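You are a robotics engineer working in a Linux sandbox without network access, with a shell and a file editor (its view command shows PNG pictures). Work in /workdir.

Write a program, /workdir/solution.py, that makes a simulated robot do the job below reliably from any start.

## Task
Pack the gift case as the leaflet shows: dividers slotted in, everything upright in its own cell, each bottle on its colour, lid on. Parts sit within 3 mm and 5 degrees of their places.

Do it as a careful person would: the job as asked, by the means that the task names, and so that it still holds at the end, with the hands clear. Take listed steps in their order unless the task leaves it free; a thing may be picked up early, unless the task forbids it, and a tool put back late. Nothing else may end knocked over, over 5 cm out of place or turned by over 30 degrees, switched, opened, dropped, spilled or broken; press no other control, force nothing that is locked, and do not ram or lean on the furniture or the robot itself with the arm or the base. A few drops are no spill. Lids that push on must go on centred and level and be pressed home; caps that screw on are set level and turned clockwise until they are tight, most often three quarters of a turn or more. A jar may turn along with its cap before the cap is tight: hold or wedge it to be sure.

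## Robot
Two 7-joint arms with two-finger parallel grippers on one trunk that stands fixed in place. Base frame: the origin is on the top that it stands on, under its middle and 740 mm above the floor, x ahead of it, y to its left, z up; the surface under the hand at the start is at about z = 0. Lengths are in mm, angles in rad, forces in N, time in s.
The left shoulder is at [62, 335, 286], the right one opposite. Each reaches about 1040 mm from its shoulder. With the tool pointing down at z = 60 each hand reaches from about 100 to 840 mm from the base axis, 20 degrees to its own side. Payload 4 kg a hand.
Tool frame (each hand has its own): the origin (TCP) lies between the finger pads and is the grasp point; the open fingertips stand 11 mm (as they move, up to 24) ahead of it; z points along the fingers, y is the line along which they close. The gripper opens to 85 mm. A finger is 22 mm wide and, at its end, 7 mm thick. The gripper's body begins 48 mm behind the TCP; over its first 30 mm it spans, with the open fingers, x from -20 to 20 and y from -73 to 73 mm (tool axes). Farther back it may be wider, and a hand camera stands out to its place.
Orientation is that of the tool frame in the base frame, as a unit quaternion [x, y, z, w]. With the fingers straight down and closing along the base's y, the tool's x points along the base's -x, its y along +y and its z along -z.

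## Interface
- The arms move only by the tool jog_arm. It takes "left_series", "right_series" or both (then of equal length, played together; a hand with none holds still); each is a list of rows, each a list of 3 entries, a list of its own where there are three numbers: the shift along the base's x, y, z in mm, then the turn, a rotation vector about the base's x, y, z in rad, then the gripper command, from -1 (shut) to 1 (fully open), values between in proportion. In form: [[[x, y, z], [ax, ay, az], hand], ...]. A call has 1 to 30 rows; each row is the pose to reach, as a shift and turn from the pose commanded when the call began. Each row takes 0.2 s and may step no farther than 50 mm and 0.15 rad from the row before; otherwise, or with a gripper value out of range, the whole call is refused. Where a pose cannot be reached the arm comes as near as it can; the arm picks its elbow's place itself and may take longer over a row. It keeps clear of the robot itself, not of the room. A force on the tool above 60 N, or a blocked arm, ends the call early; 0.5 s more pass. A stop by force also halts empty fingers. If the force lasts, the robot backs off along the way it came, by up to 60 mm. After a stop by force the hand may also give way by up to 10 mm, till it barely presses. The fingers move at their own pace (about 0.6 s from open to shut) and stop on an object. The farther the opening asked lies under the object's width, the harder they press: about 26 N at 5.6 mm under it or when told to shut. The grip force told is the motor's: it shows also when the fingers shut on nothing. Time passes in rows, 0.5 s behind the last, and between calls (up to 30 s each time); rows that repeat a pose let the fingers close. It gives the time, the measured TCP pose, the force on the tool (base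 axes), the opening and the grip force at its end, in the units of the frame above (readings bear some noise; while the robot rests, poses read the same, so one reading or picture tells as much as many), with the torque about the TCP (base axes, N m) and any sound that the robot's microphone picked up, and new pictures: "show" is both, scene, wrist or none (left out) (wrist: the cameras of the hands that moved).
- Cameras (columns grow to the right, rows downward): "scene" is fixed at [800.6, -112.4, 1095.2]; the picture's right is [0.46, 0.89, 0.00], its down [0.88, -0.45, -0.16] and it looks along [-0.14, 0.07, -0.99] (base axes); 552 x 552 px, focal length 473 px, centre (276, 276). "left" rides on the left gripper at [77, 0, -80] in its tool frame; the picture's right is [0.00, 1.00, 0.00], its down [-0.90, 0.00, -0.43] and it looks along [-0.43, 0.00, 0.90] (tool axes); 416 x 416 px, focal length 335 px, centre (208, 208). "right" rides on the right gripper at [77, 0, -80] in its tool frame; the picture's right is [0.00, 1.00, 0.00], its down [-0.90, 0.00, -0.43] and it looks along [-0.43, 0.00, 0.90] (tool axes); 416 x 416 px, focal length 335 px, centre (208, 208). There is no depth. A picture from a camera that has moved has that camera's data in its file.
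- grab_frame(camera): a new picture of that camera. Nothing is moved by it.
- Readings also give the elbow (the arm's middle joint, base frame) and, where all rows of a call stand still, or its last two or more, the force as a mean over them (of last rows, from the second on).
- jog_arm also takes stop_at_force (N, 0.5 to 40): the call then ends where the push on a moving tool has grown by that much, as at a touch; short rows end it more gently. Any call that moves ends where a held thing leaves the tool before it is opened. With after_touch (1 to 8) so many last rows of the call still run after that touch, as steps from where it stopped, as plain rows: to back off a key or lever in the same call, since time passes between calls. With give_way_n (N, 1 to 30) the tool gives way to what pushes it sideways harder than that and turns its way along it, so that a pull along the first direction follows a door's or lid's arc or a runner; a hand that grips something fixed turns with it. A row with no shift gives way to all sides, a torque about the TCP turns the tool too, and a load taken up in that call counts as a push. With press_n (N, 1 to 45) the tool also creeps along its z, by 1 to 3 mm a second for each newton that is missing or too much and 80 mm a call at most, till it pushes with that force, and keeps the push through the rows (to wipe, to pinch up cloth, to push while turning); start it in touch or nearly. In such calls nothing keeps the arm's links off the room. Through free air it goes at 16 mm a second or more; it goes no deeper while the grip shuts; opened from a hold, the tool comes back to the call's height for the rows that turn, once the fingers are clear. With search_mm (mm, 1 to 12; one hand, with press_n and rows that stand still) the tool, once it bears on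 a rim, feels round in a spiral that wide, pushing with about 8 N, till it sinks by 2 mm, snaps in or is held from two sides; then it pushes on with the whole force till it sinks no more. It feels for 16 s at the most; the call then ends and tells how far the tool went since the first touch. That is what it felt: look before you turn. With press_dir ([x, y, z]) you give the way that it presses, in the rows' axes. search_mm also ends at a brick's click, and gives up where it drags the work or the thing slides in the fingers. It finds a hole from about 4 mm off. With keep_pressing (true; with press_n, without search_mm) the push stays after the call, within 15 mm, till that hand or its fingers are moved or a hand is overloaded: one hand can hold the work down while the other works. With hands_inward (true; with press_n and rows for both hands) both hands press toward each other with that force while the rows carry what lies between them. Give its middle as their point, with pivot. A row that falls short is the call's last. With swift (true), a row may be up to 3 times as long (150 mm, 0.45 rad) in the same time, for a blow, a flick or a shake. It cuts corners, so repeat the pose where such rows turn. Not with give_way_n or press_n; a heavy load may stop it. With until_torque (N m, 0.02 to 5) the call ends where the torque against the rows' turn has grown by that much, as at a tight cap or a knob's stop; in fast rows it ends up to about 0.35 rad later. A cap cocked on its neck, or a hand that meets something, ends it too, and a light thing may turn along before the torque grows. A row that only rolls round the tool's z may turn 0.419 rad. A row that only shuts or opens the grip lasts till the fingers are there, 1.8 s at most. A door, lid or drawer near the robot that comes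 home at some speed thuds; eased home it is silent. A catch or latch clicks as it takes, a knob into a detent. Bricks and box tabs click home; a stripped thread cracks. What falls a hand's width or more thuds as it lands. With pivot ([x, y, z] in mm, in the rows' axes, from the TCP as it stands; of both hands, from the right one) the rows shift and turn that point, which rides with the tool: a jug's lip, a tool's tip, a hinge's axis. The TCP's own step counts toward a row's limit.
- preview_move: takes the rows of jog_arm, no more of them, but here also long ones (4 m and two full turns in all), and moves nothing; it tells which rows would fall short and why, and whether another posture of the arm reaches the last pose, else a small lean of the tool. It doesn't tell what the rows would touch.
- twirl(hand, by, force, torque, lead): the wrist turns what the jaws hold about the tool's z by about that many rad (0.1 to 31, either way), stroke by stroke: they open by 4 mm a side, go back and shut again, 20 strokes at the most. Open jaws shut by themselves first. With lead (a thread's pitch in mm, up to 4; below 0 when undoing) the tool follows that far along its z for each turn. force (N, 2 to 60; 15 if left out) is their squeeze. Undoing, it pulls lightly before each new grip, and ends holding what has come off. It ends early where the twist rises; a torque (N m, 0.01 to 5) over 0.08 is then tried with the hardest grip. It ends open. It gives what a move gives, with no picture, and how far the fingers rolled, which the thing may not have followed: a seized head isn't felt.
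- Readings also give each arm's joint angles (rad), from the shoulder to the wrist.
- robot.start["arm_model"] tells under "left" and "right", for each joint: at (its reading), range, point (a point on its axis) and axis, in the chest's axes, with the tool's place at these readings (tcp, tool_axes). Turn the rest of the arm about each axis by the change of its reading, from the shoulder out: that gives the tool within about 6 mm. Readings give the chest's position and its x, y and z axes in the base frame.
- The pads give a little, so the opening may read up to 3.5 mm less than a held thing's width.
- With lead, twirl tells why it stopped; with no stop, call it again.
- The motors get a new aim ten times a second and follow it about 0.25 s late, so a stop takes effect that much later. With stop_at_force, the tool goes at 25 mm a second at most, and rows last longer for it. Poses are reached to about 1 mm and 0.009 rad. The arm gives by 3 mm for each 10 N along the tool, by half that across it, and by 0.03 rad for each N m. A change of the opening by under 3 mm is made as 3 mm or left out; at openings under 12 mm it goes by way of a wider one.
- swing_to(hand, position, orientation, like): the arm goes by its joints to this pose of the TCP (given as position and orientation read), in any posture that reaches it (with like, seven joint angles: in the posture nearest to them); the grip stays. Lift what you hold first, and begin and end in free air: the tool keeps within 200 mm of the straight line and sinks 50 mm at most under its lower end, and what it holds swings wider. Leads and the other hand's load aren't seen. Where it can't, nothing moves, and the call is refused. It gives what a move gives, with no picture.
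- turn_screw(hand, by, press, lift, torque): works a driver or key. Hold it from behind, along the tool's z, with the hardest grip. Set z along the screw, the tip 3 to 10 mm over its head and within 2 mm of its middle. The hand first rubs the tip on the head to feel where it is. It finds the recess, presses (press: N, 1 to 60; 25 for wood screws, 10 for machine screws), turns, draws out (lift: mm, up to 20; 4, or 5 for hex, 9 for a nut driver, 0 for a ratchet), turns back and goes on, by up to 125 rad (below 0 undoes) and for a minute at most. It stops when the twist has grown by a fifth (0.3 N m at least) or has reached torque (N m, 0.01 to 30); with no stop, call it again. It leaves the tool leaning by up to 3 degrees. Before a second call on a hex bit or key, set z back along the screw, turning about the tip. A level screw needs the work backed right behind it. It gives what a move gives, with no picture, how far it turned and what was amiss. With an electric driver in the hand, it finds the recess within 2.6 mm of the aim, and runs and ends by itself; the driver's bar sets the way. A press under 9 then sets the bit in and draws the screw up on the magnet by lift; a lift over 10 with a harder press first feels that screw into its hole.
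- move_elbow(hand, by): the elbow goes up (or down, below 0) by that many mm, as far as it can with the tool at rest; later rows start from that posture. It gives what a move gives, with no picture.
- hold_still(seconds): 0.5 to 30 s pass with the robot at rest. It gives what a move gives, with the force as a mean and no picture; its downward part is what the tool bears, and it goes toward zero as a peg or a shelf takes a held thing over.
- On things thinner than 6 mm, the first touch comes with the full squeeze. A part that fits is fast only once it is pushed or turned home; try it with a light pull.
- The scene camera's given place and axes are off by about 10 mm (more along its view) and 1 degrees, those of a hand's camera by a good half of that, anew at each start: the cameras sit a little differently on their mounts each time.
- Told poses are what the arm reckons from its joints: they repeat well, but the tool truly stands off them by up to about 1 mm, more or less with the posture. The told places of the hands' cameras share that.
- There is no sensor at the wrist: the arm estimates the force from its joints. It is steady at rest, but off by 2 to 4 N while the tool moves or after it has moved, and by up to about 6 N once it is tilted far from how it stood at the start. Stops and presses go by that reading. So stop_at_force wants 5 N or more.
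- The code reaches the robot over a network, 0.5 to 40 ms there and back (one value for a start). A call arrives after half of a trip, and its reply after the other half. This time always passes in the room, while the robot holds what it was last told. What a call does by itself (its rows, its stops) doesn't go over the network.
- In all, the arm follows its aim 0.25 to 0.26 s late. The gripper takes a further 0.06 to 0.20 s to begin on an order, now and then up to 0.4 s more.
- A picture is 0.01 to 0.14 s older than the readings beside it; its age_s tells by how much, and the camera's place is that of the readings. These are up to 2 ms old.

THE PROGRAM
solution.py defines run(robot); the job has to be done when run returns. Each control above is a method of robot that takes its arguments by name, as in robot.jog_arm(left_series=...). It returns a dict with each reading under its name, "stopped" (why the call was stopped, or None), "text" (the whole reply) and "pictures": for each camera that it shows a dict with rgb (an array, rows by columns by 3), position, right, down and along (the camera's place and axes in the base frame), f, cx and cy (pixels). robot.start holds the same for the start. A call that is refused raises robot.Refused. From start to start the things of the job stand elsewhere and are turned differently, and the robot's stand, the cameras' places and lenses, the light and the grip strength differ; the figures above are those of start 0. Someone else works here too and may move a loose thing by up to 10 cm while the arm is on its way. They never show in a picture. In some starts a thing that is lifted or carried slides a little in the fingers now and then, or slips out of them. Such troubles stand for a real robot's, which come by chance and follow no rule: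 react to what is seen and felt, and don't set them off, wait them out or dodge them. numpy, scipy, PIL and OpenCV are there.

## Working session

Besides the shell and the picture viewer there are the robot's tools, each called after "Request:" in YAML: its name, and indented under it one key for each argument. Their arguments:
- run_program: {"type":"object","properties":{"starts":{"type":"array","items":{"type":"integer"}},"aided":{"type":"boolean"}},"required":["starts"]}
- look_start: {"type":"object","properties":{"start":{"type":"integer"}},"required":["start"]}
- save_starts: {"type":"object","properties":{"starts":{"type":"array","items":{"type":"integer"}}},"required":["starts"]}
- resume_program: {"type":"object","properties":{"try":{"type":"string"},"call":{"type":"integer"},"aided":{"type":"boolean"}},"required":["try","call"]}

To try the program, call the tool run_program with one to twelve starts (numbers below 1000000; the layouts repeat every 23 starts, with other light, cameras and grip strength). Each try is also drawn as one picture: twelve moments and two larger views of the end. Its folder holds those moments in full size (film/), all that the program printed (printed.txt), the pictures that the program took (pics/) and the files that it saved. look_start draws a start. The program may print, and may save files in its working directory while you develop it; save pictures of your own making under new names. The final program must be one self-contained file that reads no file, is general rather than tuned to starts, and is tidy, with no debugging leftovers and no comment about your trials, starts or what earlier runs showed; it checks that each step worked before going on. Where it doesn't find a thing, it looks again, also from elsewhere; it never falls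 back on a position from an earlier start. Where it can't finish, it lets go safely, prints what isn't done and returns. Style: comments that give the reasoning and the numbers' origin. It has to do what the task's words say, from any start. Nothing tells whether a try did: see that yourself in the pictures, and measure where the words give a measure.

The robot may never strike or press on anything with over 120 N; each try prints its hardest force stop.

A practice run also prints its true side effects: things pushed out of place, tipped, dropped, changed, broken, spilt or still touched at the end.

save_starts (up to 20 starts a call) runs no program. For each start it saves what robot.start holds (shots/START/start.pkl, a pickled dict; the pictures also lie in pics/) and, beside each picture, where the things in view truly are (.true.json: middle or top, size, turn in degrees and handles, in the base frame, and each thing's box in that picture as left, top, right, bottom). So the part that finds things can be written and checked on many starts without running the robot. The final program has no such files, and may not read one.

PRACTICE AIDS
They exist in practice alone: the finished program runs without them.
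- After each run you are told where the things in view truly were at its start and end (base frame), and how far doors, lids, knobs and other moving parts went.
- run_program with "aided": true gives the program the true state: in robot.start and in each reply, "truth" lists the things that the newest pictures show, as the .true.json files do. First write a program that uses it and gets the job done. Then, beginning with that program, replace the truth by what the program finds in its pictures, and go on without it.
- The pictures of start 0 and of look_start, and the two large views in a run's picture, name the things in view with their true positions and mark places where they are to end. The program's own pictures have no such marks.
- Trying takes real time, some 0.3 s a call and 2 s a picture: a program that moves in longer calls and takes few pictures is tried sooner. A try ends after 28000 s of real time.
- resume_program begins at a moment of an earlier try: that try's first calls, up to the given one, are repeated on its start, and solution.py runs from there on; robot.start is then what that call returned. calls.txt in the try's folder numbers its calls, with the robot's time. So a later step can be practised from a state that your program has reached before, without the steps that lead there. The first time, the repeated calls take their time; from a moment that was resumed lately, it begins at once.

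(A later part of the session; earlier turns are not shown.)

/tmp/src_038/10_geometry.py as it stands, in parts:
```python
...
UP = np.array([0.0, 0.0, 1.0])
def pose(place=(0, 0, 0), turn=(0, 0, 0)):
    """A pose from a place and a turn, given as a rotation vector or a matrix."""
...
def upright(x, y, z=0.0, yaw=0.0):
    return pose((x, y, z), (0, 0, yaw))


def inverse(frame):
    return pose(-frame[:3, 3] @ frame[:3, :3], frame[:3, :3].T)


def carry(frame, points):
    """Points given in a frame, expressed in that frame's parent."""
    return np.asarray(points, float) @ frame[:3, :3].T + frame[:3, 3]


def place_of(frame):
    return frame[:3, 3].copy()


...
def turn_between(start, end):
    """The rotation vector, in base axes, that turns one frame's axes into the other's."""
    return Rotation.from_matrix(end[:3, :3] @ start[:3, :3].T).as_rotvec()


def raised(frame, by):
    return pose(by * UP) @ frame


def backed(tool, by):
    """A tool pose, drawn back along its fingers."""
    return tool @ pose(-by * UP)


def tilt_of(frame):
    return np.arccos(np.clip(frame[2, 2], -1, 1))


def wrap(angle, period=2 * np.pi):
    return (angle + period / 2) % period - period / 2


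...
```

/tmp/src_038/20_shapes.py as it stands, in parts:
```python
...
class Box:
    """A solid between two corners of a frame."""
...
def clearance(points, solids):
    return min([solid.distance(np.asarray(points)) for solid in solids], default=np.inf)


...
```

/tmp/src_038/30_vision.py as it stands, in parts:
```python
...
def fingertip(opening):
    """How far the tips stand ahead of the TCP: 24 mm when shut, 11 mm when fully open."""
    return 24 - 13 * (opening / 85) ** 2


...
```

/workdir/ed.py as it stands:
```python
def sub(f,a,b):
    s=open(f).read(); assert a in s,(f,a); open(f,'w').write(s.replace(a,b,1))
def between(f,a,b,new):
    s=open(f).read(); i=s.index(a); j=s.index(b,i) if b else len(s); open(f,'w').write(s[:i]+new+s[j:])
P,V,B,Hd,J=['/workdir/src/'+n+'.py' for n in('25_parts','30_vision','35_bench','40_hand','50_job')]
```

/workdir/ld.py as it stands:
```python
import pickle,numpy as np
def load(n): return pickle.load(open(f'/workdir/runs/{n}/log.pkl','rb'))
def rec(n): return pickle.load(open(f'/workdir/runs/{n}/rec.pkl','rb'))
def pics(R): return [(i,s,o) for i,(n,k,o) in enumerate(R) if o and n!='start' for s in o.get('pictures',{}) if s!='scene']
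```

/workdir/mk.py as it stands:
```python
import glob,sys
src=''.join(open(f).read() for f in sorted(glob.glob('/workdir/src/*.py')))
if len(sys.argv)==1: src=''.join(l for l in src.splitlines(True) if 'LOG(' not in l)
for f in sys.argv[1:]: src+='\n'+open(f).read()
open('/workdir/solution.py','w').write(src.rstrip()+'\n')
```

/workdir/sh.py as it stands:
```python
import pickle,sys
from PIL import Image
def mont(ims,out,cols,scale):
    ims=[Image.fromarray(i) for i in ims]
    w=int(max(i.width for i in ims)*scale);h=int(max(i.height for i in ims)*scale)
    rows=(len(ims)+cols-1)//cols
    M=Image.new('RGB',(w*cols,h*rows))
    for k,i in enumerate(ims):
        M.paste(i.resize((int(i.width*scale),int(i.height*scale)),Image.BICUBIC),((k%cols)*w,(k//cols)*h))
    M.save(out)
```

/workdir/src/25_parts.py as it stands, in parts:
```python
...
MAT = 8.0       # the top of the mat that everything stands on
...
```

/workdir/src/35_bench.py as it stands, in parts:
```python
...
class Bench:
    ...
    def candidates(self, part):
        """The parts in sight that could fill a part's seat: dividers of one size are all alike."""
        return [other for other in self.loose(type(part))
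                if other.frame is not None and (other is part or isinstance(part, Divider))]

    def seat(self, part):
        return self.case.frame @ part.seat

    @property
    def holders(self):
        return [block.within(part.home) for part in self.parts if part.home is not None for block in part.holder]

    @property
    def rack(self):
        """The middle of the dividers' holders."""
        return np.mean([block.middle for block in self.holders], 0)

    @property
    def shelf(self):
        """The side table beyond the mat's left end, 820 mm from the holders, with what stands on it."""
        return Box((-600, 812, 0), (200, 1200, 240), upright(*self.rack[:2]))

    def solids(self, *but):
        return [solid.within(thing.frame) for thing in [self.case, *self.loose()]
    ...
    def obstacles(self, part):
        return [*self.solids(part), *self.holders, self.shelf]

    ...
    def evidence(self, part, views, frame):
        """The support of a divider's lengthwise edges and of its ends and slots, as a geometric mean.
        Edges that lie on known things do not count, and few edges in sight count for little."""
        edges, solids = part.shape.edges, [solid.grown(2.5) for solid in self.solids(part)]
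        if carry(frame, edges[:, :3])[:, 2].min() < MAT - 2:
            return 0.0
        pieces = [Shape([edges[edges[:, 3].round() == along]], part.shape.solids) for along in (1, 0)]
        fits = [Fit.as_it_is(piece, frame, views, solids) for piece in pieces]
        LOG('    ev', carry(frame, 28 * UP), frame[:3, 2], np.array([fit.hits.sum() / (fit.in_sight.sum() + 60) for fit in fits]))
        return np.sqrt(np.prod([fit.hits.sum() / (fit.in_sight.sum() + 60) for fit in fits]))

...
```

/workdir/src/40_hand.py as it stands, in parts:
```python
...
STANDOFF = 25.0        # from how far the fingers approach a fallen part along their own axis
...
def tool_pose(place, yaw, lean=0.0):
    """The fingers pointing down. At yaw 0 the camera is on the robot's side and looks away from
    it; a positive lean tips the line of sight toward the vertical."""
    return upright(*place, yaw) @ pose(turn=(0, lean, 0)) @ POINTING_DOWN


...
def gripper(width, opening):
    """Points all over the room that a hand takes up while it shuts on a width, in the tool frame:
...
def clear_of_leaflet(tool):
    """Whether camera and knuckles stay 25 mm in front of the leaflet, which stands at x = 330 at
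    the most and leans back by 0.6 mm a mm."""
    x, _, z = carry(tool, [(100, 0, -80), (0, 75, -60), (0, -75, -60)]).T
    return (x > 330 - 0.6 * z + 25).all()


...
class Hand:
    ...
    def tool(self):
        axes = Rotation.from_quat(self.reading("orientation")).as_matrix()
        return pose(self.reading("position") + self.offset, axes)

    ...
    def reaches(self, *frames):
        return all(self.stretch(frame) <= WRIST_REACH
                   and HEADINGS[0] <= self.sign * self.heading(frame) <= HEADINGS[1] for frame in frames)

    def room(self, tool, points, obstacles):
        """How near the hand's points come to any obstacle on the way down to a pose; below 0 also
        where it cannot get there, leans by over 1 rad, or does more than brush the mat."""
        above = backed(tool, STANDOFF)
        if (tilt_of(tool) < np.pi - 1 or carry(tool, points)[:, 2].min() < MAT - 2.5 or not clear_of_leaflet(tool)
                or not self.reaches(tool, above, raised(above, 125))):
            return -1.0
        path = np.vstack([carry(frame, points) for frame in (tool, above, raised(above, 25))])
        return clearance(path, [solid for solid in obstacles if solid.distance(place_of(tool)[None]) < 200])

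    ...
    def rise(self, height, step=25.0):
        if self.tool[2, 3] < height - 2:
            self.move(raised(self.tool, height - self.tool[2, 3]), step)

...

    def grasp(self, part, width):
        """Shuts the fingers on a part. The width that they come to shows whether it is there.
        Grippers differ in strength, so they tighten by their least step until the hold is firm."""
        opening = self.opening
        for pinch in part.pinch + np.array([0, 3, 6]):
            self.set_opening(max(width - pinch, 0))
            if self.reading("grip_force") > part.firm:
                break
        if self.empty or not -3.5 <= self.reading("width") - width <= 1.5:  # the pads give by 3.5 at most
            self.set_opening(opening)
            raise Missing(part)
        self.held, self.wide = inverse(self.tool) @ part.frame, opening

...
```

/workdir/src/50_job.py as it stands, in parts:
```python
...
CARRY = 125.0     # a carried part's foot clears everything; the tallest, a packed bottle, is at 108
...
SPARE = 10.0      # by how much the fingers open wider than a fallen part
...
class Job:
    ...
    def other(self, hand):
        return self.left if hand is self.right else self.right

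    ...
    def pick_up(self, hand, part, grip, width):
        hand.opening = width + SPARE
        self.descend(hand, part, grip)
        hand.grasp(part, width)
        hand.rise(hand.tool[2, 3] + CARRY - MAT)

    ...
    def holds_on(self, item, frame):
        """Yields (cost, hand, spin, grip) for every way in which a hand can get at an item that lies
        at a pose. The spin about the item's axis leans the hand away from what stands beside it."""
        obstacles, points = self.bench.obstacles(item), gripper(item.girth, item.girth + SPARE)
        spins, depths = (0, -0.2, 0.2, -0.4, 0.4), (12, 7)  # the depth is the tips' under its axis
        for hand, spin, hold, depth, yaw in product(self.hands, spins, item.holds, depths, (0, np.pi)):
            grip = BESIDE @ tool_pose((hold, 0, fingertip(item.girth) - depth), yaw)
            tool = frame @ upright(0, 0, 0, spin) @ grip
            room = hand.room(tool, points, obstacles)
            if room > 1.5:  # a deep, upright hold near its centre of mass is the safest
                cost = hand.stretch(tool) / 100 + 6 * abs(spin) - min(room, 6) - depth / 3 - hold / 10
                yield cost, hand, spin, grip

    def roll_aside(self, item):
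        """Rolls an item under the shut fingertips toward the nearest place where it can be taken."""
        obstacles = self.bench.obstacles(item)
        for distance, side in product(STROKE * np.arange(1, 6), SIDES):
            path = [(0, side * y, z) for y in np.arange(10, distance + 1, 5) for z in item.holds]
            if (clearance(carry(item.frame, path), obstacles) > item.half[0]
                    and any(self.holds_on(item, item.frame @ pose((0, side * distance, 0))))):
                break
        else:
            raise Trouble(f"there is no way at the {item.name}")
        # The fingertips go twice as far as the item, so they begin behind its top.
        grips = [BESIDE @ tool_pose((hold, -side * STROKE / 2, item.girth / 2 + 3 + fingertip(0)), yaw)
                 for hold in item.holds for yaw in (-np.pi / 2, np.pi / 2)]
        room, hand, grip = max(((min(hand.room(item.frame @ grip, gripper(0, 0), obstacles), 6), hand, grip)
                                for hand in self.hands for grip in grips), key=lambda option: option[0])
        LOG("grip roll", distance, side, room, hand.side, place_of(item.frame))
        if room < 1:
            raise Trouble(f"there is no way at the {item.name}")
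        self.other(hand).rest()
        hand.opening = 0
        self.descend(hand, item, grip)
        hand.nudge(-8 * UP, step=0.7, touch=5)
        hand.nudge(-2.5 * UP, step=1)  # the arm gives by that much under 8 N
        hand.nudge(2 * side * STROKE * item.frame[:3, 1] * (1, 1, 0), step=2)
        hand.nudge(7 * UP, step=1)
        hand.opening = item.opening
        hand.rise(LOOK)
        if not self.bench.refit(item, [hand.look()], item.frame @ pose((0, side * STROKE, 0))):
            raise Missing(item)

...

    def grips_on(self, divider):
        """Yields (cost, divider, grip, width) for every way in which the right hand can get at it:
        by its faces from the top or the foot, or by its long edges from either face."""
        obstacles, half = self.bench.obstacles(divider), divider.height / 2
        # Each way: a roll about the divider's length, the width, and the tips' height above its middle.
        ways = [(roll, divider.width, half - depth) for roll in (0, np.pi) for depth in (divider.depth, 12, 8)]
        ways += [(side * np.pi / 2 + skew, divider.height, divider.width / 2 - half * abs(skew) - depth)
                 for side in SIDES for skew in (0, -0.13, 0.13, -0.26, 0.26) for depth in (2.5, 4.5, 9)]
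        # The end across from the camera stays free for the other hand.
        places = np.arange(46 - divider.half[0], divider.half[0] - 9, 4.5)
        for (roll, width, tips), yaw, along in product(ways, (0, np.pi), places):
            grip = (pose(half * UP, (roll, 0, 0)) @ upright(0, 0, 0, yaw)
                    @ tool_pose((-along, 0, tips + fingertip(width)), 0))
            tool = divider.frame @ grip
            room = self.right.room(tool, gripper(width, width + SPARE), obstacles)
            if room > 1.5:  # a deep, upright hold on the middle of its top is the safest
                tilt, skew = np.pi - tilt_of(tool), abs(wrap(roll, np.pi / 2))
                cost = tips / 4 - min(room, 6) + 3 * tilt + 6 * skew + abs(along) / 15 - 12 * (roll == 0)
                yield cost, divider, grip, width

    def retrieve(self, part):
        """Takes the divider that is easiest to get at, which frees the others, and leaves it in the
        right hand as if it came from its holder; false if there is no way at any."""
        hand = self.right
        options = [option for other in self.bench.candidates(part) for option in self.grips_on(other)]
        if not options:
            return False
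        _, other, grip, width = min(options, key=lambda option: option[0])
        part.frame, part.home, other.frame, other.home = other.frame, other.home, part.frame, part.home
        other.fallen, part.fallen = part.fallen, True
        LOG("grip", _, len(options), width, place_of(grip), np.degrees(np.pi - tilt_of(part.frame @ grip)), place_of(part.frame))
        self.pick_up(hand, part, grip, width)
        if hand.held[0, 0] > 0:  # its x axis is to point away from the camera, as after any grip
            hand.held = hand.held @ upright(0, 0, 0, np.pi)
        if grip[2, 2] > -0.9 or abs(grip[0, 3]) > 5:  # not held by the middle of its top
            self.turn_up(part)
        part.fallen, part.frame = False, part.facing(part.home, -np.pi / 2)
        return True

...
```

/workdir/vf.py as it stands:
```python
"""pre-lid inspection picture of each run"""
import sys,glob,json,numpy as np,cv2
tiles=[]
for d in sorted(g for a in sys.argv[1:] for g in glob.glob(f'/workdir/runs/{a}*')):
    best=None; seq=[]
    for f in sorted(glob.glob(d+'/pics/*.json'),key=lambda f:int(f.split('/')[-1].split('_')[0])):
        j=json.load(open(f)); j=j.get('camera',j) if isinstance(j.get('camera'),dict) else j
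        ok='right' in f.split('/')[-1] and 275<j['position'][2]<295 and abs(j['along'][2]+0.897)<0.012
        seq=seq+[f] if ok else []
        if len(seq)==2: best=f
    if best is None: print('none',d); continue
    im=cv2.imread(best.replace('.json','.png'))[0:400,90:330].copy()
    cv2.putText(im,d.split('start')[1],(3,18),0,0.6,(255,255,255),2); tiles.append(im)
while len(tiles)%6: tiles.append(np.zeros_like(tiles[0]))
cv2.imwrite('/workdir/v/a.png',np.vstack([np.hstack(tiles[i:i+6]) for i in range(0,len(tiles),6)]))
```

View /workdir/v/a.png

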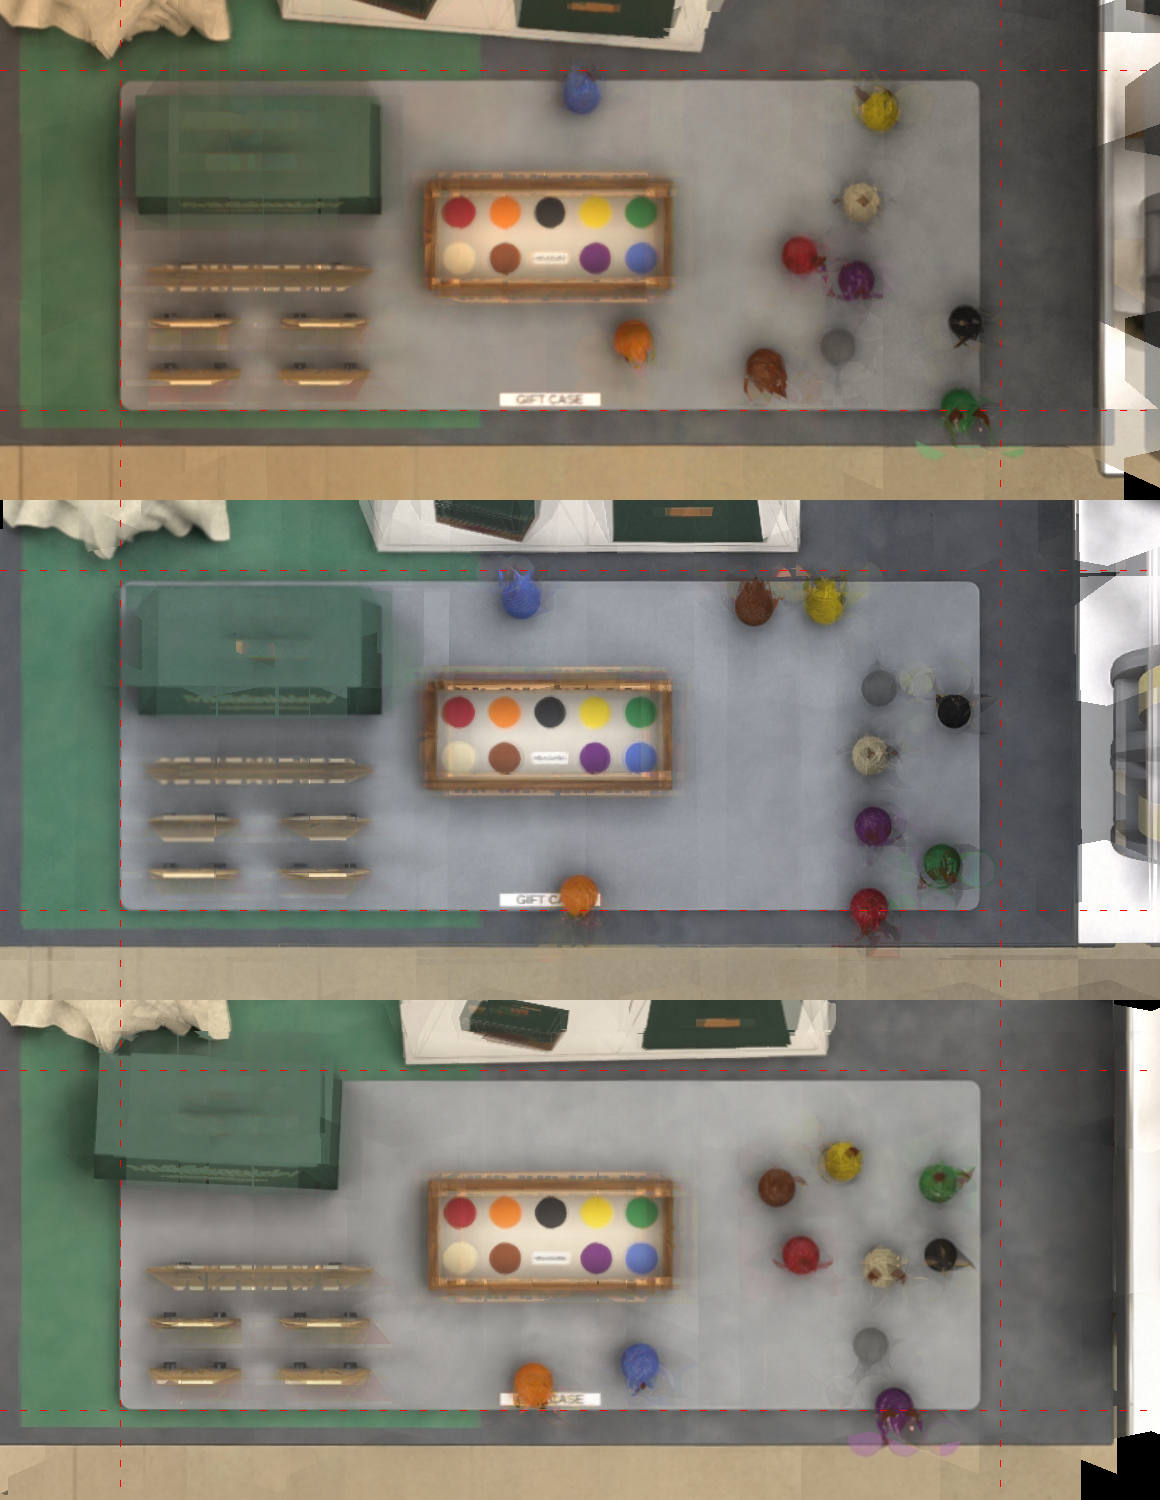

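```bash
cd /workdir && rm -rf /tmp/src_041 && cp -r src /tmp/src_041 && python - <<'E'
from ed import *
sub(B,'''    @property
    def shelf(self):''','''    @property
    def surfaces(self):
        """The mat, which measures 330 x 860 and has the holders in its far right corner, and the table."""
        frame = upright(*self.rack[:2])
        return [Box((-250, -140, -50), (80, 720, MAT), frame), Box((-600, -600, -50), (600, 1200, 0), frame)]

    @property
    def shelf(self):''')
sub(B,"if carry(frame, edges[:, :3])[:, 2].min() < MAT - 2:","if clearance(carry(frame, edges[:, :3]), self.surfaces) < -2:")
between(Hd,"    def room(self","        path = np.vstack([carry(frame, points)",'''    def room(self, tool, points, obstacles, surfaces):
        """How near the hand's points come to any obstacle on the way down to a pose; below 0 also
        where it cannot get there, leans by over 1 rad, or does more than brush a surface."""
        above = backed(tool, STANDOFF)
        if not (tilt_of(tool) > np.pi - 1 and clear_of_leaflet(tool) and self.reaches(tool, above, raised(above, 125))
                and clearance(carry(tool, points), surfaces) > -2.5):
            return -1.0
''')
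sub(Hd,'''        if not (tilt_of(tool) > np.pi - 1 and clear_of_leaflet(tool) and self.reaches(tool, above, raised(above, 125))
                and clearance(carry(tool, points), surfaces) > -2.5):''','''        if not (tilt_of(tool) > np.pi - 1 and self.reaches(tool, above, raised(above, 125))
                and clear_of_leaflet(tool) and clearance(carry(tool, points), surfaces) > -2.5):''')
sub(Hd,"def grasp(self, part, width):","def grasp(self, part, width, excess=1.5):")
sub(Hd,"- width <= 1.5:  # the pads give by 3.5 at most","- width <= excess:  # the pads give by 3.5 at most")
sub(J,'''        hand.grasp(part, width)
        hand.rise(hand.tool[2, 3] + CARRY - MAT)''','''        hand.grasp(part, width, excess=SPARE / 2)  # it may lie askew between the pads
        hand.rise(hand.tool[2, 3] + CARRY - MAT)''')
sub(J,'''        obstacles, points = self.bench.obstacles(item), gripper(item.girth, item.girth + SPARE)
''','''        around = self.bench.obstacles(item), self.bench.surfaces
        points = gripper(item.girth, item.girth + SPARE)
''')
sub(J,"room = hand.room(tool, points, obstacles)","room = hand.room(tool, points, *around)")
sub(J,'''        obstacles = self.bench.obstacles(item)
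        for distance, side in''','''        obstacles, _ = around = self.bench.obstacles(item), self.bench.surfaces
        for distance, side in''')
sub(J,"hand.room(item.frame @ grip, gripper(0, 0), obstacles)","hand.room(item.frame @ grip, gripper(0, 0), *around)")
between(J,"    def grips_on(self","    def retrieve(self",'''    def grips_on(self, divider):
        """Yields (cost, divider, pose, grip, width) for every way in which the right hand can get at it:
        by its faces from the top or the foot, or by its long edges from either face. Taken by its faces,
        it turns square to the pads as it is lifted, so the hand may aim at a pose that leans less."""
        around, half = (self.bench.obstacles(divider), self.bench.surfaces), divider.height / 2
        # Each way: a roll about the divider's length, that lean, the width, and the tips' height above its middle.
        ways = [(roll, lean, divider.width, half - depth) for roll in (0, np.pi)
                for depth, lean in [*product((divider.depth, 12, 8), [0]), *product([12], (-0.4, -0.2, 0.2, 0.4))]]
        ways += [(side * np.pi / 2 + skew, 0, divider.height, divider.width / 2 - half * abs(skew) - depth)
                 for side in SIDES for skew in (0, -0.13, 0.13, -0.26, 0.26) for depth in (2.5, 4.5, 9)]
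        # The end across from the camera stays free for the other hand.
        places = np.arange(46 - divider.half[0], divider.half[0] - 9, 4.5)
        for (roll, lean, width, tips), yaw, along in product(ways, (0, np.pi), places):
            rolled = pose(half * UP, (roll, 0, 0))
            grip = rolled @ upright(0, 0, 0, yaw) @ tool_pose((-along, 0, tips + fingertip(width)), 0)
            pinch = rolled @ pose((tips + half) / 2 * UP)
            frame = divider.frame @ pinch @ pose(turn=(lean, 0, 0)) @ inverse(pinch)
            room = self.right.room(frame @ grip, gripper(width, width + SPARE), *around)
            if room > 1.5:  # a deep, square and upright hold on the middle of its top is the safest
                tilt, skew = np.pi - tilt_of(frame @ grip), abs(wrap(roll, np.pi / 2))
                cost = tips / 4 - min(room, 6) + 3 * tilt + 6 * skew + 80 * abs(lean) + abs(along) / 15
                yield cost - 12 * (roll == 0), divider, frame, grip, width

''')
sub(J,'''        _, other, grip, width = min(options, key=lambda option: option[0])
        part.frame, part.home, other.frame, other.home = other.frame, other.home, part.frame, part.home
        other.fallen, part.fallen = part.fallen, True
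''','''        _, other, frame, grip, width = min(options, key=lambda option: option[0])
        part.home, other.home = other.home, part.home
        other.frame, other.fallen = part.frame, part.fallen
        part.frame, part.fallen = frame, True
''')
E
awk 'length>115 && !/LOG\(/' src/*.py; cat > t64.py <<'E'
from dev import *
import time
class Rb: start={}
def job(rack):
    j=Job(Rb); b=j.bench; X,Y=rack
    b.case.frame=upright(X-95,Y+290,MAT,np.pi/2)
    homes=[(X-60,Y),(X+40,Y-65),(X+40,Y+65),(X-10,Y-65),(X-10,Y+65)]
    for p,h in zip(b.parts,homes): p.home=p.frame=upright(*h,MAT,np.pi/2)
    b.lid.frame=upright(X-170,Y,MAT,np.pi/2)
    return j,b
def show(j,p):
    t=time.time(); o=sorted(j.grips_on(p),key=lambda o:o[0]); print(len(o),round(time.time()-t,1),'s')
    for c,_,f,g,w in o[:4]: print('  ',round(c,2),w,place_of(g),'lean',round(np.linalg.norm(turn_between(p.frame,f)),2),'tilt',round(np.degrees(np.pi-tilt_of(f@g))),'tcp',place_of(f@g))
def M(rows):
    m=np.array(rows+[[0,0,0,1]],float); m[:3,:3]=Rotation.from_matrix(m[:3,:3]).as_matrix(); return m
j,b=job((620,-270)); p=b.parts[0]; p.frame=M([[0,-.78,.63,574.94],[1,0,0,-269.43],[0,.63,.78,8.64]]); p.fallen=True; show(j,p)
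j,b=job((620,-270))
for q in b.parts[:4]: q.packed=True
p=b.parts[4]; p.frame=M([[.02,.06,1,677.24],[1,.01,-.02,-335.79],[-.01,1,-.06,12.25]]); p.fallen=True; show(j,p)
j,b=job((570,-320)); p=b.parts[0]; b.lid.frame=None; p.frame=M([[.01,.01,1,479.04],[1,0,0,-320.67],[0,1,0,23.3]]); p.fallen=True; show(j,p)
j,b=job((620,-270)); p=b.parts[0]; p.frame=upright(565,-270,22.6,np.pi/2); p.fallen=True; show(j,p)
E
python t64.py
```

```text
6 1.7 s
   18.84 3 [ 0.    0.   67.98] lean 0.4 tilt 16 tcp [ 611.32 -269.43   64.82]
   18.84 3 [ 0.    0.   67.98] lean 0.4 tilt 16 tcp [ 611.32 -269.43   64.82]
   21.07 3 [-4.5   0.   67.98] lean 0.4 tilt 16 tcp [ 611.32 -273.93   64.82]
   21.07 3 [-4.5   0.   67.98] lean 0.4 tilt 16 tcp [ 611.32 -273.93   64.82]
8 0.4 s
   -6.57 56.0 [ 0.   15.36 28.  ] lean 0.0 tilt 3 tcp [ 706.11 -336.21   25.91]
   -6.57 56.0 [ 0.   15.36 28.  ] lean 0.0 tilt 3 tcp [ 706.11 -336.21   25.91]
   -6.07 56.0 [ 0.   17.36 28.  ] lean 0.0 tilt 3 tcp [ 706.23 -336.19   27.9 ]
   -6.07 56.0 [ 0.   17.36 28.  ] lean 0.0 tilt 3 tcp [ 706.23 -336.19   27.9 ]
186 10.5 s
   -6.17 56.0 [ 0.    7.16 27.06] lean 0.0 tilt 7 tcp [ 506.14 -320.81   30.32]
   -6.17 56.0 [ 0.    7.16 27.06] lean 0.0 tilt 7 tcp [ 506.14 -320.81   30.32]
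   -6.17 56.0 [ 0.   11.62 26.48] lean 0.0 tilt 7 tcp [ 505.58 -320.8    34.79]
   -6.17 56.0 [ 0.   11.62 26.48] lean 0.0 tilt 7 tcp [ 505.58 -320.8    34.79]
546 9.6 s
   -15.0 3 [ 0.    0.   63.98] lean 0.0 tilt 0 tcp [ 565.   -270.     86.58]
   -15.0 3 [ 0.    0.   63.98] lean 0.0 tilt 0 tcp [ 565.   -270.     86.58]
   -14.7 3 [ 4.5   0.   63.98] lean 0.0 tilt 0 tcp [ 565.   -265.5    86.58]
   -14.7 3 [-4.5   0.   63.98] lean 0.0 tilt 0 tcp [ 565.   -274.5    86.58]
```

```bash
cd /workdir; rm -rf /tmp/src_042; cp -r src /tmp/src_042; python mk.py && python -m py_compile solution.py && python -m pyflakes solution.py 2>/dev/null; grep -n "LOG\|open(" solution.py; wc -l solution.py; cp solution.py /tmp/final_042.py
```

```text
1788 solution.py
```

Request:
run_program:
  starts: [212,213,214,215,216,217,218,219,220,221,222,223]

```text
start 212: the program ran to its end; ended at 977 s after 472 calls; force stops 0; side effects: none; picture: runs/042_start212/film.png
truly, at the start (base frame, mm): long divider middle [560.0, -270.0, 36.0], turned 90.0 degrees; short divider middle [660.0, -335.0, 36.0], turned 90.0 degrees; short divider middle [660.0, -205.0, 36.0], turned 90.0 degrees; short divider middle [610.0, -335.0, 36.0], turned 90.0 degrees; short divider middle [610.0, -205.0, 36.0], turned 90.0 degrees; cherry gift bottle middle [611.0, 355.0, 55.0], turned -91.0 degrees; ginger gift bottle middle [692.0, 59.0, 55.0], turned 103.0 degrees; lemon gift bottle middle [455.0, 270.0, 55.0], turned 144.0 degrees; mint gift bottle middle [682.0, 441.0, 55.0], turned -115.0 degrees; vanilla gift bottle middle [549.0, 375.0, 55.0], turned -169.0 degrees; cinnamon gift bottle middle [543.0, 199.0, 55.0], turned 163.0 degrees; elderberry gift bottle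 middle [618.0, 285.0, 55.0], turned -52.0 degrees; lavender gift bottle middle [423.0, 15.0, 55.0], turned 160.0 degrees; recipe tube middle [454.0, 442.0, 53.0], turned 54.0 degrees; bar measure middle [473.0, 375.0, 51.0], turned -107.0 degrees; gift case lid middle [450.0, -270.0, 56.0], turned 90.0 degrees
truly, at the end (base frame, mm): gift case lid middle [526.0, 20.0, 84.0], turned 90.0 degrees; tape dispenser middle [550.0, 650.0, 196.0], turned -90.0 degrees; cheesecloth middle [270.0, -409.0, 28.0], its own corners [[286.0, -391.0, 9.0], [327.0, -301.0, 5.0], [294.0, -474.0, 30.0], [230.0, -557.0, 1.0]], 21% lying open
The case is packed and closed.

start 213: the program ran to its end; ended at 1059 s after 486 calls; force stops 0; side effects: none; picture: runs/042_start213/film.png
truly, at the start (base frame, mm): long divider middle [560.0, -370.0, 36.0], turned 90.0 degrees; short divider middle [660.0, -435.0, 36.0], turned 90.0 degrees; short divider middle [660.0, -305.0, 36.0], turned 90.0 degrees; short divider middle [610.0, -435.0, 36.0], turned 90.0 degrees; short divider middle [610.0, -305.0, 36.0], turned 90.0 degrees; cherry gift bottle middle [696.0, 235.0, 55.0], turned -12.0 degrees; ginger gift bottle middle [626.0, -47.0, 55.0], turned 9.0 degrees; lemon gift bottle middle [453.0, 260.0, 55.0], turned 20.0 degrees; mint gift bottle middle [646.0, 333.0, 55.0], turned 6.0 degrees; vanilla gift bottle middle [570.0, 215.0, 55.0], turned 161.0 degrees; cinnamon gift bottle middle [430.0, -30.0, 55.0], turned -101.0 degrees; elderberry gift bottle middle [635.0, 170.0, 55.0], turned 56.0 degrees; lavender gift bottle middle [391.0, 64.0, 55.0], turned -5.0 degrees; recipe tube middle [510.0, 334.0, 53.0], turned -107.0 degrees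; bar measure middle [635.0, 240.0, 51.0], turned 90.0 degrees; gift case lid middle [450.0, -370.0, 56.0], turned 90.0 degrees
truly, at the end (base frame, mm): gift case lid middle [526.0, -79.0, 84.0], turned 90.0 degrees; tape dispenser middle [550.0, 550.0, 196.0], turned -90.0 degrees; cheesecloth middle [270.0, -509.0, 28.0], its own corners [[286.0, -491.0, 9.0], [327.0, -401.0, 5.0], [294.0, -574.0, 30.0], [230.0, -657.0, 1.0]], 21% lying open
The case is packed and closed.

start 214: the program ran to its end; ended at 1076 s after 493 calls; force stops 0; side effects: none; picture: runs/042_start214/film.png
truly, at the start (base frame, mm): long divider middle [560.0, -220.0, 36.0], turned 90.0 degrees; short divider middle [660.0, -285.0, 36.0], turned 90.0 degrees; short divider middle [660.0, -155.0, 36.0], turned 90.0 degrees; short divider middle [610.0, -285.0, 36.0], turned 90.0 degrees; short divider middle [610.0, -155.0, 36.0], turned 90.0 degrees; cherry gift bottle middle [545.0, 320.0, 55.0], turned 100.0 degrees; ginger gift bottle middle [671.0, 53.0, 55.0], turned 120.0 degrees; lemon gift bottle middle [452.0, 362.0, 55.0], turned 71.0 degrees; mint gift bottle middle [474.0, 457.0, 55.0], turned 68.0 degrees; vanilla gift bottle middle [557.0, 401.0, 55.0], turned -102.0 degrees; cinnamon gift bottle middle [478.0, 296.0, 55.0], turned 17.0 degrees; elderberry gift bottle middle [696.0, 413.0, 55.0], turned -5.0 degrees; lavender gift bottle middle [652.0, 159.0, 55.0], turned -37.0 degrees; recipe tube middle [545.0, 460.0, 53.0], turned 90.0 degrees; bar measure middle [635.0, 390.0, 51.0], turned 90.0 degrees; gift case lid middle [420.0, -262.0, 56.0], turned -93.0 degrees
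truly, at the end (base frame, mm): gift case lid middle [526.0, 70.0, 84.0], turned 90.0 degrees; cheesecloth middle [270.0, -359.0, 28.0], its own corners [[286.0, -341.0, 9.0], [327.0, -251.0, 5.0], [294.0, -424.0, 30.0], [230.0, -507.0, 1.0]], 21% lying open; gift case leaflet middle [252.0, 133.0, 133.0], turned 91.0 degrees
The case is packed and closed.

start 215: the program ran to its end; ended at 1742 s after 795 calls; force stops 0; side effects: none; picture: runs/042_start215/film.png
truly, at the start (base frame, mm): long divider middle [560.0, -270.0, 36.0], turned 90.0 degrees; short divider middle [660.0, -335.0, 36.0], turned 90.0 degrees; short divider middle [660.0, -205.0, 36.0], turned 90.0 degrees; short divider middle [610.0, -335.0, 36.0], turned 90.0 degrees; short divider middle [610.0, -205.0, 36.0], turned 90.0 degrees; cherry gift bottle middle [587.0, 272.0, 55.0], turned -168.0 degrees; ginger gift bottle middle [664.0, -4.0, 55.0], turned -35.0 degrees; lemon gift bottle middle [460.0, 406.0, 55.0], turned -100.0 degrees; mint gift bottle middle [607.0, 414.0, 55.0], turned -58.0 degrees; vanilla gift bottle middle [529.0, 353.0, 55.0], turned 161.0 degrees; cinnamon gift bottle middle [387.0, -7.0, 55.0], turned 108.0 degrees; elderberry gift bottle middle [695.0, 384.0, 55.0], turned -5.0 degrees; lavender gift bottle middle [606.0, 210.0, 55.0], turned -62.0 degrees; recipe tube middle [529.0, 443.0, 53.0], turned 84.0 degrees; bar measure middle [592.0, 349.0, 51.0], turned -81.0 degrees; gift case lid middle [480.0, -254.0, 56.0], turned -84.0 degrees
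truly, at the end (base frame, mm): gift case lid middle [526.0, 20.0, 84.0], turned -90.0 degrees; tape dispenser middle [550.0, 650.0, 196.0], turned -90.0 degrees; cheesecloth middle [270.0, -409.0, 28.0], its own corners [[286.0, -391.0, 9.0], [327.0, -301.0, 5.0], [294.0, -474.0, 30.0], [230.0, -557.0, 1.0]], 21% lying open
Starting over with the long divider: it slipped out of the fingers.
Starting over with the short divider 2: it slipped out of the fingers.
Starting over with the short divider 2: it slipped out of the fingers.
The case is packed and closed.

start 216: the program ran to its end; ended at 1429 s after 657 calls; force stops 0; side effects: none; picture: runs/042_start216/film.png
truly, at the start (base frame, mm): long divider middle [510.0, -320.0, 36.0], turned 90.0 degrees; short divider middle [610.0, -385.0, 36.0], turned 90.0 degrees; short divider middle [610.0, -255.0, 36.0], turned 90.0 degrees; short divider middle [560.0, -385.0, 36.0], turned 90.0 degrees; short divider middle [560.0, -255.0, 36.0], turned 90.0 degrees; cherry gift bottle middle [646.0, 289.0, 55.0], turned -139.0 degrees; ginger gift bottle middle [633.0, -1.0, 55.0], turned -159.0 degrees; lemon gift bottle middle [345.0, 244.0, 55.0], turned -158.0 degrees; mint gift bottle middle [602.0, 362.0, 55.0], turned 157.0 degrees; vanilla gift bottle middle [495.0, 290.0, 55.0], turned 111.0 degrees; cinnamon gift bottle middle [347.0, 174.0, 55.0], turned -72.0 degrees; elderberry gift bottle middle [565.0, 293.0, 55.0], turned -155.0 degrees; lavender gift bottle middle [340.0, -59.0, 55.0], turned -108.0 degrees; recipe tube middle [451.0, 374.0, 53.0], turned -179.0 degrees; bar measure middle [428.0, 299.0, 51.0], turned 69.0 degrees; gift case lid middle [400.0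, -320.0, 56.0], turned 90.0 degrees
truly, at the end (base frame, mm): gift case lid middle [475.0, -29.0, 84.0], turned -90.0 degrees; cheesecloth middle [220.0, -459.0, 28.0], its own corners [[236.0, -440.0, 9.0], [277.0, -351.0, 5.0], [244.0, -523.0, 30.0], [180.0, -607.0, 1.0]], 21% lying open
Starting over with the red bottle: it slipped out of the fingers.
Starting over with the brown bottle: it slipped out of the fingers.
The case is packed and closed.

start 217: the program ran to its end; ended at 1029 s after 487 calls; force stops 0; side effects: none; picture: runs/042_start217/film.png
truly, at the start (base frame, mm): long divider middle [560.0, -370.0, 36.0], turned 90.0 degrees; short divider middle [660.0, -435.0, 36.0], turned 90.0 degrees; short divider middle [660.0, -305.0, 36.0], turned 90.0 degrees; short divider middle [610.0, -435.0, 36.0], turned 90.0 degrees; short divider middle [610.0, -305.0, 36.0], turned 90.0 degrees; cherry gift bottle middle [545.0, 170.0, 55.0], turned 100.0 degrees; ginger gift bottle middle [624.0, -88.0, 55.0], turned 109.0 degrees; lemon gift bottle middle [395.0, 192.0, 55.0], turned -116.0 degrees; mint gift bottle middle [606.0, 344.0, 55.0], turned -144.0 degrees; vanilla gift bottle middle [618.0, 234.0, 55.0], turned 107.0 degrees; cinnamon gift bottle middle [569.0, 79.0, 55.0], turned 20.0 degrees; elderberry gift bottle middle [661.0, 166.0, 55.0], turned 174.0 degrees; lavender gift bottle middle [657.0, 86.0, 55.0], turned 12.0 degrees; recipe tube middle [480.0, 311.0, 53.0], turned 47.0 degrees; bar measure middle [682.0, 242.0, 51.0], turned 39.0 degrees; gift case lid middle [450.0, -370.0, 56.0], turned 90.0 degrees
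truly, at the end (base frame, mm): gift case lid middle [526.0, -80.0, 84.0], turned -90.0 degrees; tape dispenser middle [550.0, 550.0, 196.0], turned -90.0 degrees; cheesecloth middle [270.0, -509.0, 28.0], its own corners [[286.0, -491.0, 9.0], [327.0, -401.0, 5.0], [294.0, -574.0, 30.0], [230.0, -657.0, 1.0]], 21% lying open
The case is packed and closed.

start 218: the program ran to its end; ended at 1050 s after 494 calls; force stops 0; side effects: none; picture: runs/042_start218/film.png
truly, at the start (base frame, mm): long divider middle [510.0, -220.0, 36.0], turned 90.0 degrees; short divider middle [610.0, -285.0, 36.0], turned 90.0 degrees; short divider middle [610.0, -155.0, 36.0], turned 90.0 degrees; short divider middle [560.0, -285.0, 36.0], turned 90.0 degrees; short divider middle [560.0, -155.0, 36.0], turned 90.0 degrees; cherry gift bottle middle [495.0, 320.0, 55.0], turned 100.0 degrees; ginger gift bottle middle [638.0, 167.0, 55.0], turned 120.0 degrees; lemon gift bottle middle [378.0, 369.0, 55.0], turned -158.0 degrees; mint gift bottle middle [541.0, 480.0, 55.0], turned -56.0 degrees; vanilla gift bottle middle [628.0, 390.0, 55.0], turned 37.0 degrees; cinnamon gift bottle middle [349.0, 276.0, 55.0], turned 107.0 degrees; elderberry gift bottle middle [608.0, 18.0, 55.0], turned 145.0 degrees; lavender gift bottle middle [373.0, 135.0, 55.0], turned 22.0 degrees; recipe tube middle [427.0, 470.0, 53.0], turned 154.0 degrees; bar measure middle [554.0, 392.0, 51.0], turned -176.0 degrees; gift case lid middle [400.0, -220.0, 56.0], turned 90.0 degrees
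truly, at the end (base frame, mm): gift case lid middle [476.0, 70.0, 84.0], turned 90.0 degrees; tape dispenser middle [500.0, 700.0, 196.0], turned -90.0 degrees; stapler arm middle [290.0, 708.0, 201.0], turned to -0.0 degrees (shut 0.0, open 9.0); stapler middle [290.0, 710.0, 176.0], turned -100.0 degrees; cheesecloth middle [220.0, -359.0, 28.0], its own corners [[236.0, -340.0, 9.0], [277.0, -251.0, 5.0], [244.0, -423.0, 30.0], [180.0, -507.0, 1.0]], 21% lying open
truly, parts that move: stapler arm turns from 0 (shut) to 9 (open) degrees: -0 at the start, -0 to -0 on the way, -0 at the end
The case is packed and closed.

start 219: the program ran to its end; ended at 1108 s after 545 calls; force stops 0; side effects: none; picture: runs/042_start219/film.png
truly, at the start (base frame, mm): long divider middle [560.0, -270.0, 36.0], turned 90.0 degrees; short divider middle [660.0, -335.0, 36.0], turned 90.0 degrees; short divider middle [660.0, -205.0, 36.0], turned 90.0 degrees; short divider middle [610.0, -335.0, 36.0], turned 90.0 degrees; short divider middle [610.0, -205.0, 36.0], turned 90.0 degrees; cherry gift bottle middle [545.0, 270.0, 55.0], turned 100.0 degrees; ginger gift bottle middle [391.0, 90.0, 55.0], turned 173.0 degrees; lemon gift bottle middle [418.0, -46.0, 55.0], turned 70.0 degrees; mint gift bottle middle [678.0, 415.0, 55.0], turned 38.0 degrees; vanilla gift bottle middle [485.0, 360.0, 55.0], turned 90.0 degrees; cinnamon gift bottle middle [382.0, 181.0, 55.0], turned 101.0 degrees; elderberry gift bottle middle [572.0, 335.0, 55.0], turned -109.0 degrees; lavender gift bottle middle [657.0, 19.0, 55.0], turned -132.0 degrees; recipe tube middle [556.0, 428.0, 53.0], turned -168.0 degrees; bar measure middle [484.0, 296.0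, 51.0], turned -1.0 degrees; gift case lid middle [450.0, -270.0, 56.0], turned 90.0 degrees
truly, at the end (base frame, mm): gift case lid middle [526.0, 21.0, 84.0], turned 90.0 degrees; tape dispenser middle [550.0, 650.0, 196.0], turned -90.0 degrees; cheesecloth middle [270.0, -409.0, 28.0], its own corners [[286.0, -390.0, 9.0], [327.0, -301.0, 5.0], [294.0, -473.0, 30.0], [230.0, -557.0, 1.0]], 21% lying open
Starting over with the short divider 1: it slipped out of the fingers.
The case is packed and closed.

start 220: the program ran to its end; ended at 1037 s after 492 calls; force stops 0; side effects: none; picture: runs/042_start220/film.png
truly, at the start (base frame, mm): long divider middle [560.0, -270.0, 36.0], turned 90.0 degrees; short divider middle [660.0, -335.0, 36.0], turned 90.0 degrees; short divider middle [660.0, -205.0, 36.0], turned 90.0 degrees; short divider middle [610.0, -335.0, 36.0], turned 90.0 degrees; short divider middle [610.0, -205.0, 36.0], turned 90.0 degrees; cherry gift bottle middle [481.0, 351.0, 55.0], turned -78.0 degrees; ginger gift bottle middle [378.0, 258.0, 55.0], turned 101.0 degrees; lemon gift bottle middle [414.0, 389.0, 55.0], turned 138.0 degrees; mint gift bottle middle [657.0, 399.0, 55.0], turned -75.0 degrees; vanilla gift bottle middle [554.0, 291.0, 55.0], turned -8.0 degrees; cinnamon gift bottle middle [484.0, 235.0, 55.0], turned 96.0 degrees; elderberry gift bottle middle [697.0, 297.0, 55.0], turned 57.0 degrees; lavender gift bottle middle [420.0, 102.0, 55.0], turned -60.0 degrees; recipe tube middle [518.0, 440.0, 53.0], turned 74.0 degrees; bar measure middle [624.0, 306.0, 51.0], turned 44.0 degrees; gift case lid middle [464.0, -293.0, 56.0], turned -99.0 degrees
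truly, at the end (base frame, mm): gift case lid middle [526.0, 21.0, 84.0], turned 90.0 degrees; tape dispenser middle [550.0, 650.0, 196.0], turned -90.0 degrees; cheesecloth middle [270.0, -409.0, 28.0], its own corners [[286.0, -391.0, 9.0], [327.0, -301.0, 5.0], [294.0, -474.0, 30.0], [230.0, -557.0, 1.0]], 21% lying open
The case is packed and closed.

start 221: the program ran to its end; ended at 1019 s after 496 calls; force stops 0; side effects: none; picture: runs/042_start221/film.png
truly, at the start (base frame, mm): long divider middle [560.0, -320.0, 36.0], turned 90.0 degrees; short divider middle [660.0, -385.0, 36.0], turned 90.0 degrees; short divider middle [660.0, -255.0, 36.0], turned 90.0 degrees; short divider middle [610.0, -385.0, 36.0], turned 90.0 degrees; short divider middle [610.0, -255.0, 36.0], turned 90.0 degrees; cherry gift bottle middle [618.0, 246.0, 55.0], turned -13.0 degrees; ginger gift bottle middle [661.0, 138.0, 55.0], turned 89.0 degrees; lemon gift bottle middle [414.0, 329.0, 55.0], turned -139.0 degrees; mint gift bottle middle [662.0, 361.0, 55.0], turned -48.0 degrees; vanilla gift bottle middle [481.0, 314.0, 55.0], turned 93.0 degrees; cinnamon gift bottle middle [414.0, 131.0, 55.0], turned -83.0 degrees; elderberry gift bottle middle [696.0, 232.0, 55.0], turned -136.0 degrees; lavender gift bottle middle [692.0, 54.0, 55.0], turned 23.0 degrees; recipe tube middle [555.0, 382.0, 53.0], turned -165.0 degrees; bar measure middle [554.0, 297.0, 51.0], turned 163.0 degrees; gift case lid middle [450.0, -320.0, 56.0], turned 90.0 degrees
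truly, at the end (base frame, mm): gift case lid middle [526.0, -30.0, 84.0], turned -90.0 degrees; cheesecloth middle [270.0, -459.0, 28.0], its own corners [[286.0, -441.0, 9.0], [327.0, -351.0, 5.0], [294.0, -524.0, 30.0], [230.0, -607.0, 1.0]], 21% lying open
The case is packed and closed.

start 222: the program ran to its end; ended at 1064 s after 497 calls; force stops 0; side effects: none; picture: runs/042_start222/film.png
truly, at the start (base frame, mm): long divider middle [560.0, -270.0, 36.0], turned 90.0 degrees; short divider middle [660.0, -335.0, 36.0], turned 90.0 degrees; short divider middle [660.0, -205.0, 36.0], turned 90.0 degrees; short divider middle [610.0, -335.0, 36.0], turned 90.0 degrees; short divider middle [610.0, -205.0, 36.0], turned 90.0 degrees; cherry gift bottle middle [572.0, 334.0, 55.0], turned 17.0 degrees; ginger gift bottle middle [642.0, -3.0, 55.0], turned 170.0 degrees; lemon gift bottle middle [441.0, 311.0, 55.0], turned 172.0 degrees; mint gift bottle middle [640.0, 448.0, 55.0], turned 9.0 degrees; vanilla gift bottle middle [473.0, 373.0, 55.0], turned 74.0 degrees; cinnamon gift bottle middle [385.0, 38.0, 55.0], turned -35.0 degrees; elderberry gift bottle middle [689.0, 370.0, 55.0], turned 22.0 degrees; lavender gift bottle middle [635.0, 184.0, 55.0], turned 139.0 degrees; recipe tube middle [545.0, 410.0, 53.0], turned 90.0 degrees; bar measure middle [557.0, 275.0, 51.0], turned 80.0 degrees; gift case lid middle [451.0, -338.0, 56.0], turned -72.0 degrees
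truly, at the end (base frame, mm): gift case lid middle [526.0, 20.0, 84.0], turned -90.0 degrees; stapler arm middle [340.0, 658.0, 201.0], turned to -0.0 degrees (shut 0.0, open 9.0); tape dispenser middle [550.0, 650.0, 196.0], turned -90.0 degrees; stapler middle [340.0, 660.0, 176.0], turned -100.0 degrees; cheesecloth middle [270.0, -409.0, 28.0], its own corners [[286.0, -391.0, 9.0], [327.0, -301.0, 5.0], [294.0, -474.0, 30.0], [230.0, -557.0, 1.0]], 21% lying open
truly, parts that move: stapler arm turns from 0 (shut) to 9 (open) degrees: -0 at the start, -0 to -0 on the way, -0 at the end
The case is packed and closed.

start 223: the program ran to its end; ended at 1084 s after 460 calls; force stops 0; side effects: none; picture: runs/042_start223/film.png
truly, at the start (base frame, mm): long divider middle [560.0, -270.0, 36.0], turned 90.0 degrees; short divider middle [660.0, -335.0, 36.0], turned 90.0 degrees; short divider middle [660.0, -205.0, 36.0], turned 90.0 degrees; short divider middle [610.0, -335.0, 36.0], turned 90.0 degrees; short divider middle [610.0, -205.0, 36.0], turned 90.0 degrees; cherry gift bottle middle [520.0, 268.0, 55.0], turned -166.0 degrees; ginger gift bottle middle [621.0, -20.0, 55.0], turned -30.0 degrees; lemon gift bottle middle [450.0, 325.0, 55.0], turned 176.0 degrees; mint gift bottle middle [451.0, 442.0, 55.0], turned -52.0 degrees; vanilla gift bottle middle [545.0, 340.0, 55.0], turned 111.0 degrees; cinnamon gift bottle middle [693.0, 69.0, 55.0], turned 27.0 degrees; elderberry gift bottle middle [635.0, 270.0, 55.0], turned 56.0 degrees; lavender gift bottle middle [388.0, 66.0, 55.0], turned -27.0 degrees; recipe tube middle [566.0, 447.0, 53.0], turned -79.0 degrees; bar measure middle [690.0, 342.0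, 51.0], turned -145.0 degrees; gift case lid middle [450.0, -270.0, 56.0], turned 90.0 degrees
truly, at the end (base frame, mm): gift case lid middle [526.0, 21.0, 84.0], turned 90.0 degrees; cheesecloth middle [270.0, -409.0, 28.0], its own corners [[286.0, -391.0, 9.0], [327.0, -301.0, 5.0], [294.0, -474.0, 30.0], [230.0, -557.0, 1.0]], 21% lying open
The case is packed and closed.
```

```bash
cd /workdir; python vf.py 042; cat runs/042_start215/printed.txt; grep -c . runs/042_start215/calls.txt; grep -il "thud\|crack" runs/042_*/calls.txt; sed -n 1,5p runs/042_start215/calls.txt
```

```text
Starting over with the long divider: it slipped out of the fingers.
Starting over with the short divider 2: it slipped out of the fingers.
Starting over with the short divider 2: it slipped out of the fingers.
The case is packed and closed.
795
1 3.1 s swing_to
2 4.2 s jog_arm
3 6.9 s swing_to
4 8.0 s jog_arm
5 9.7 s jog_arm
```

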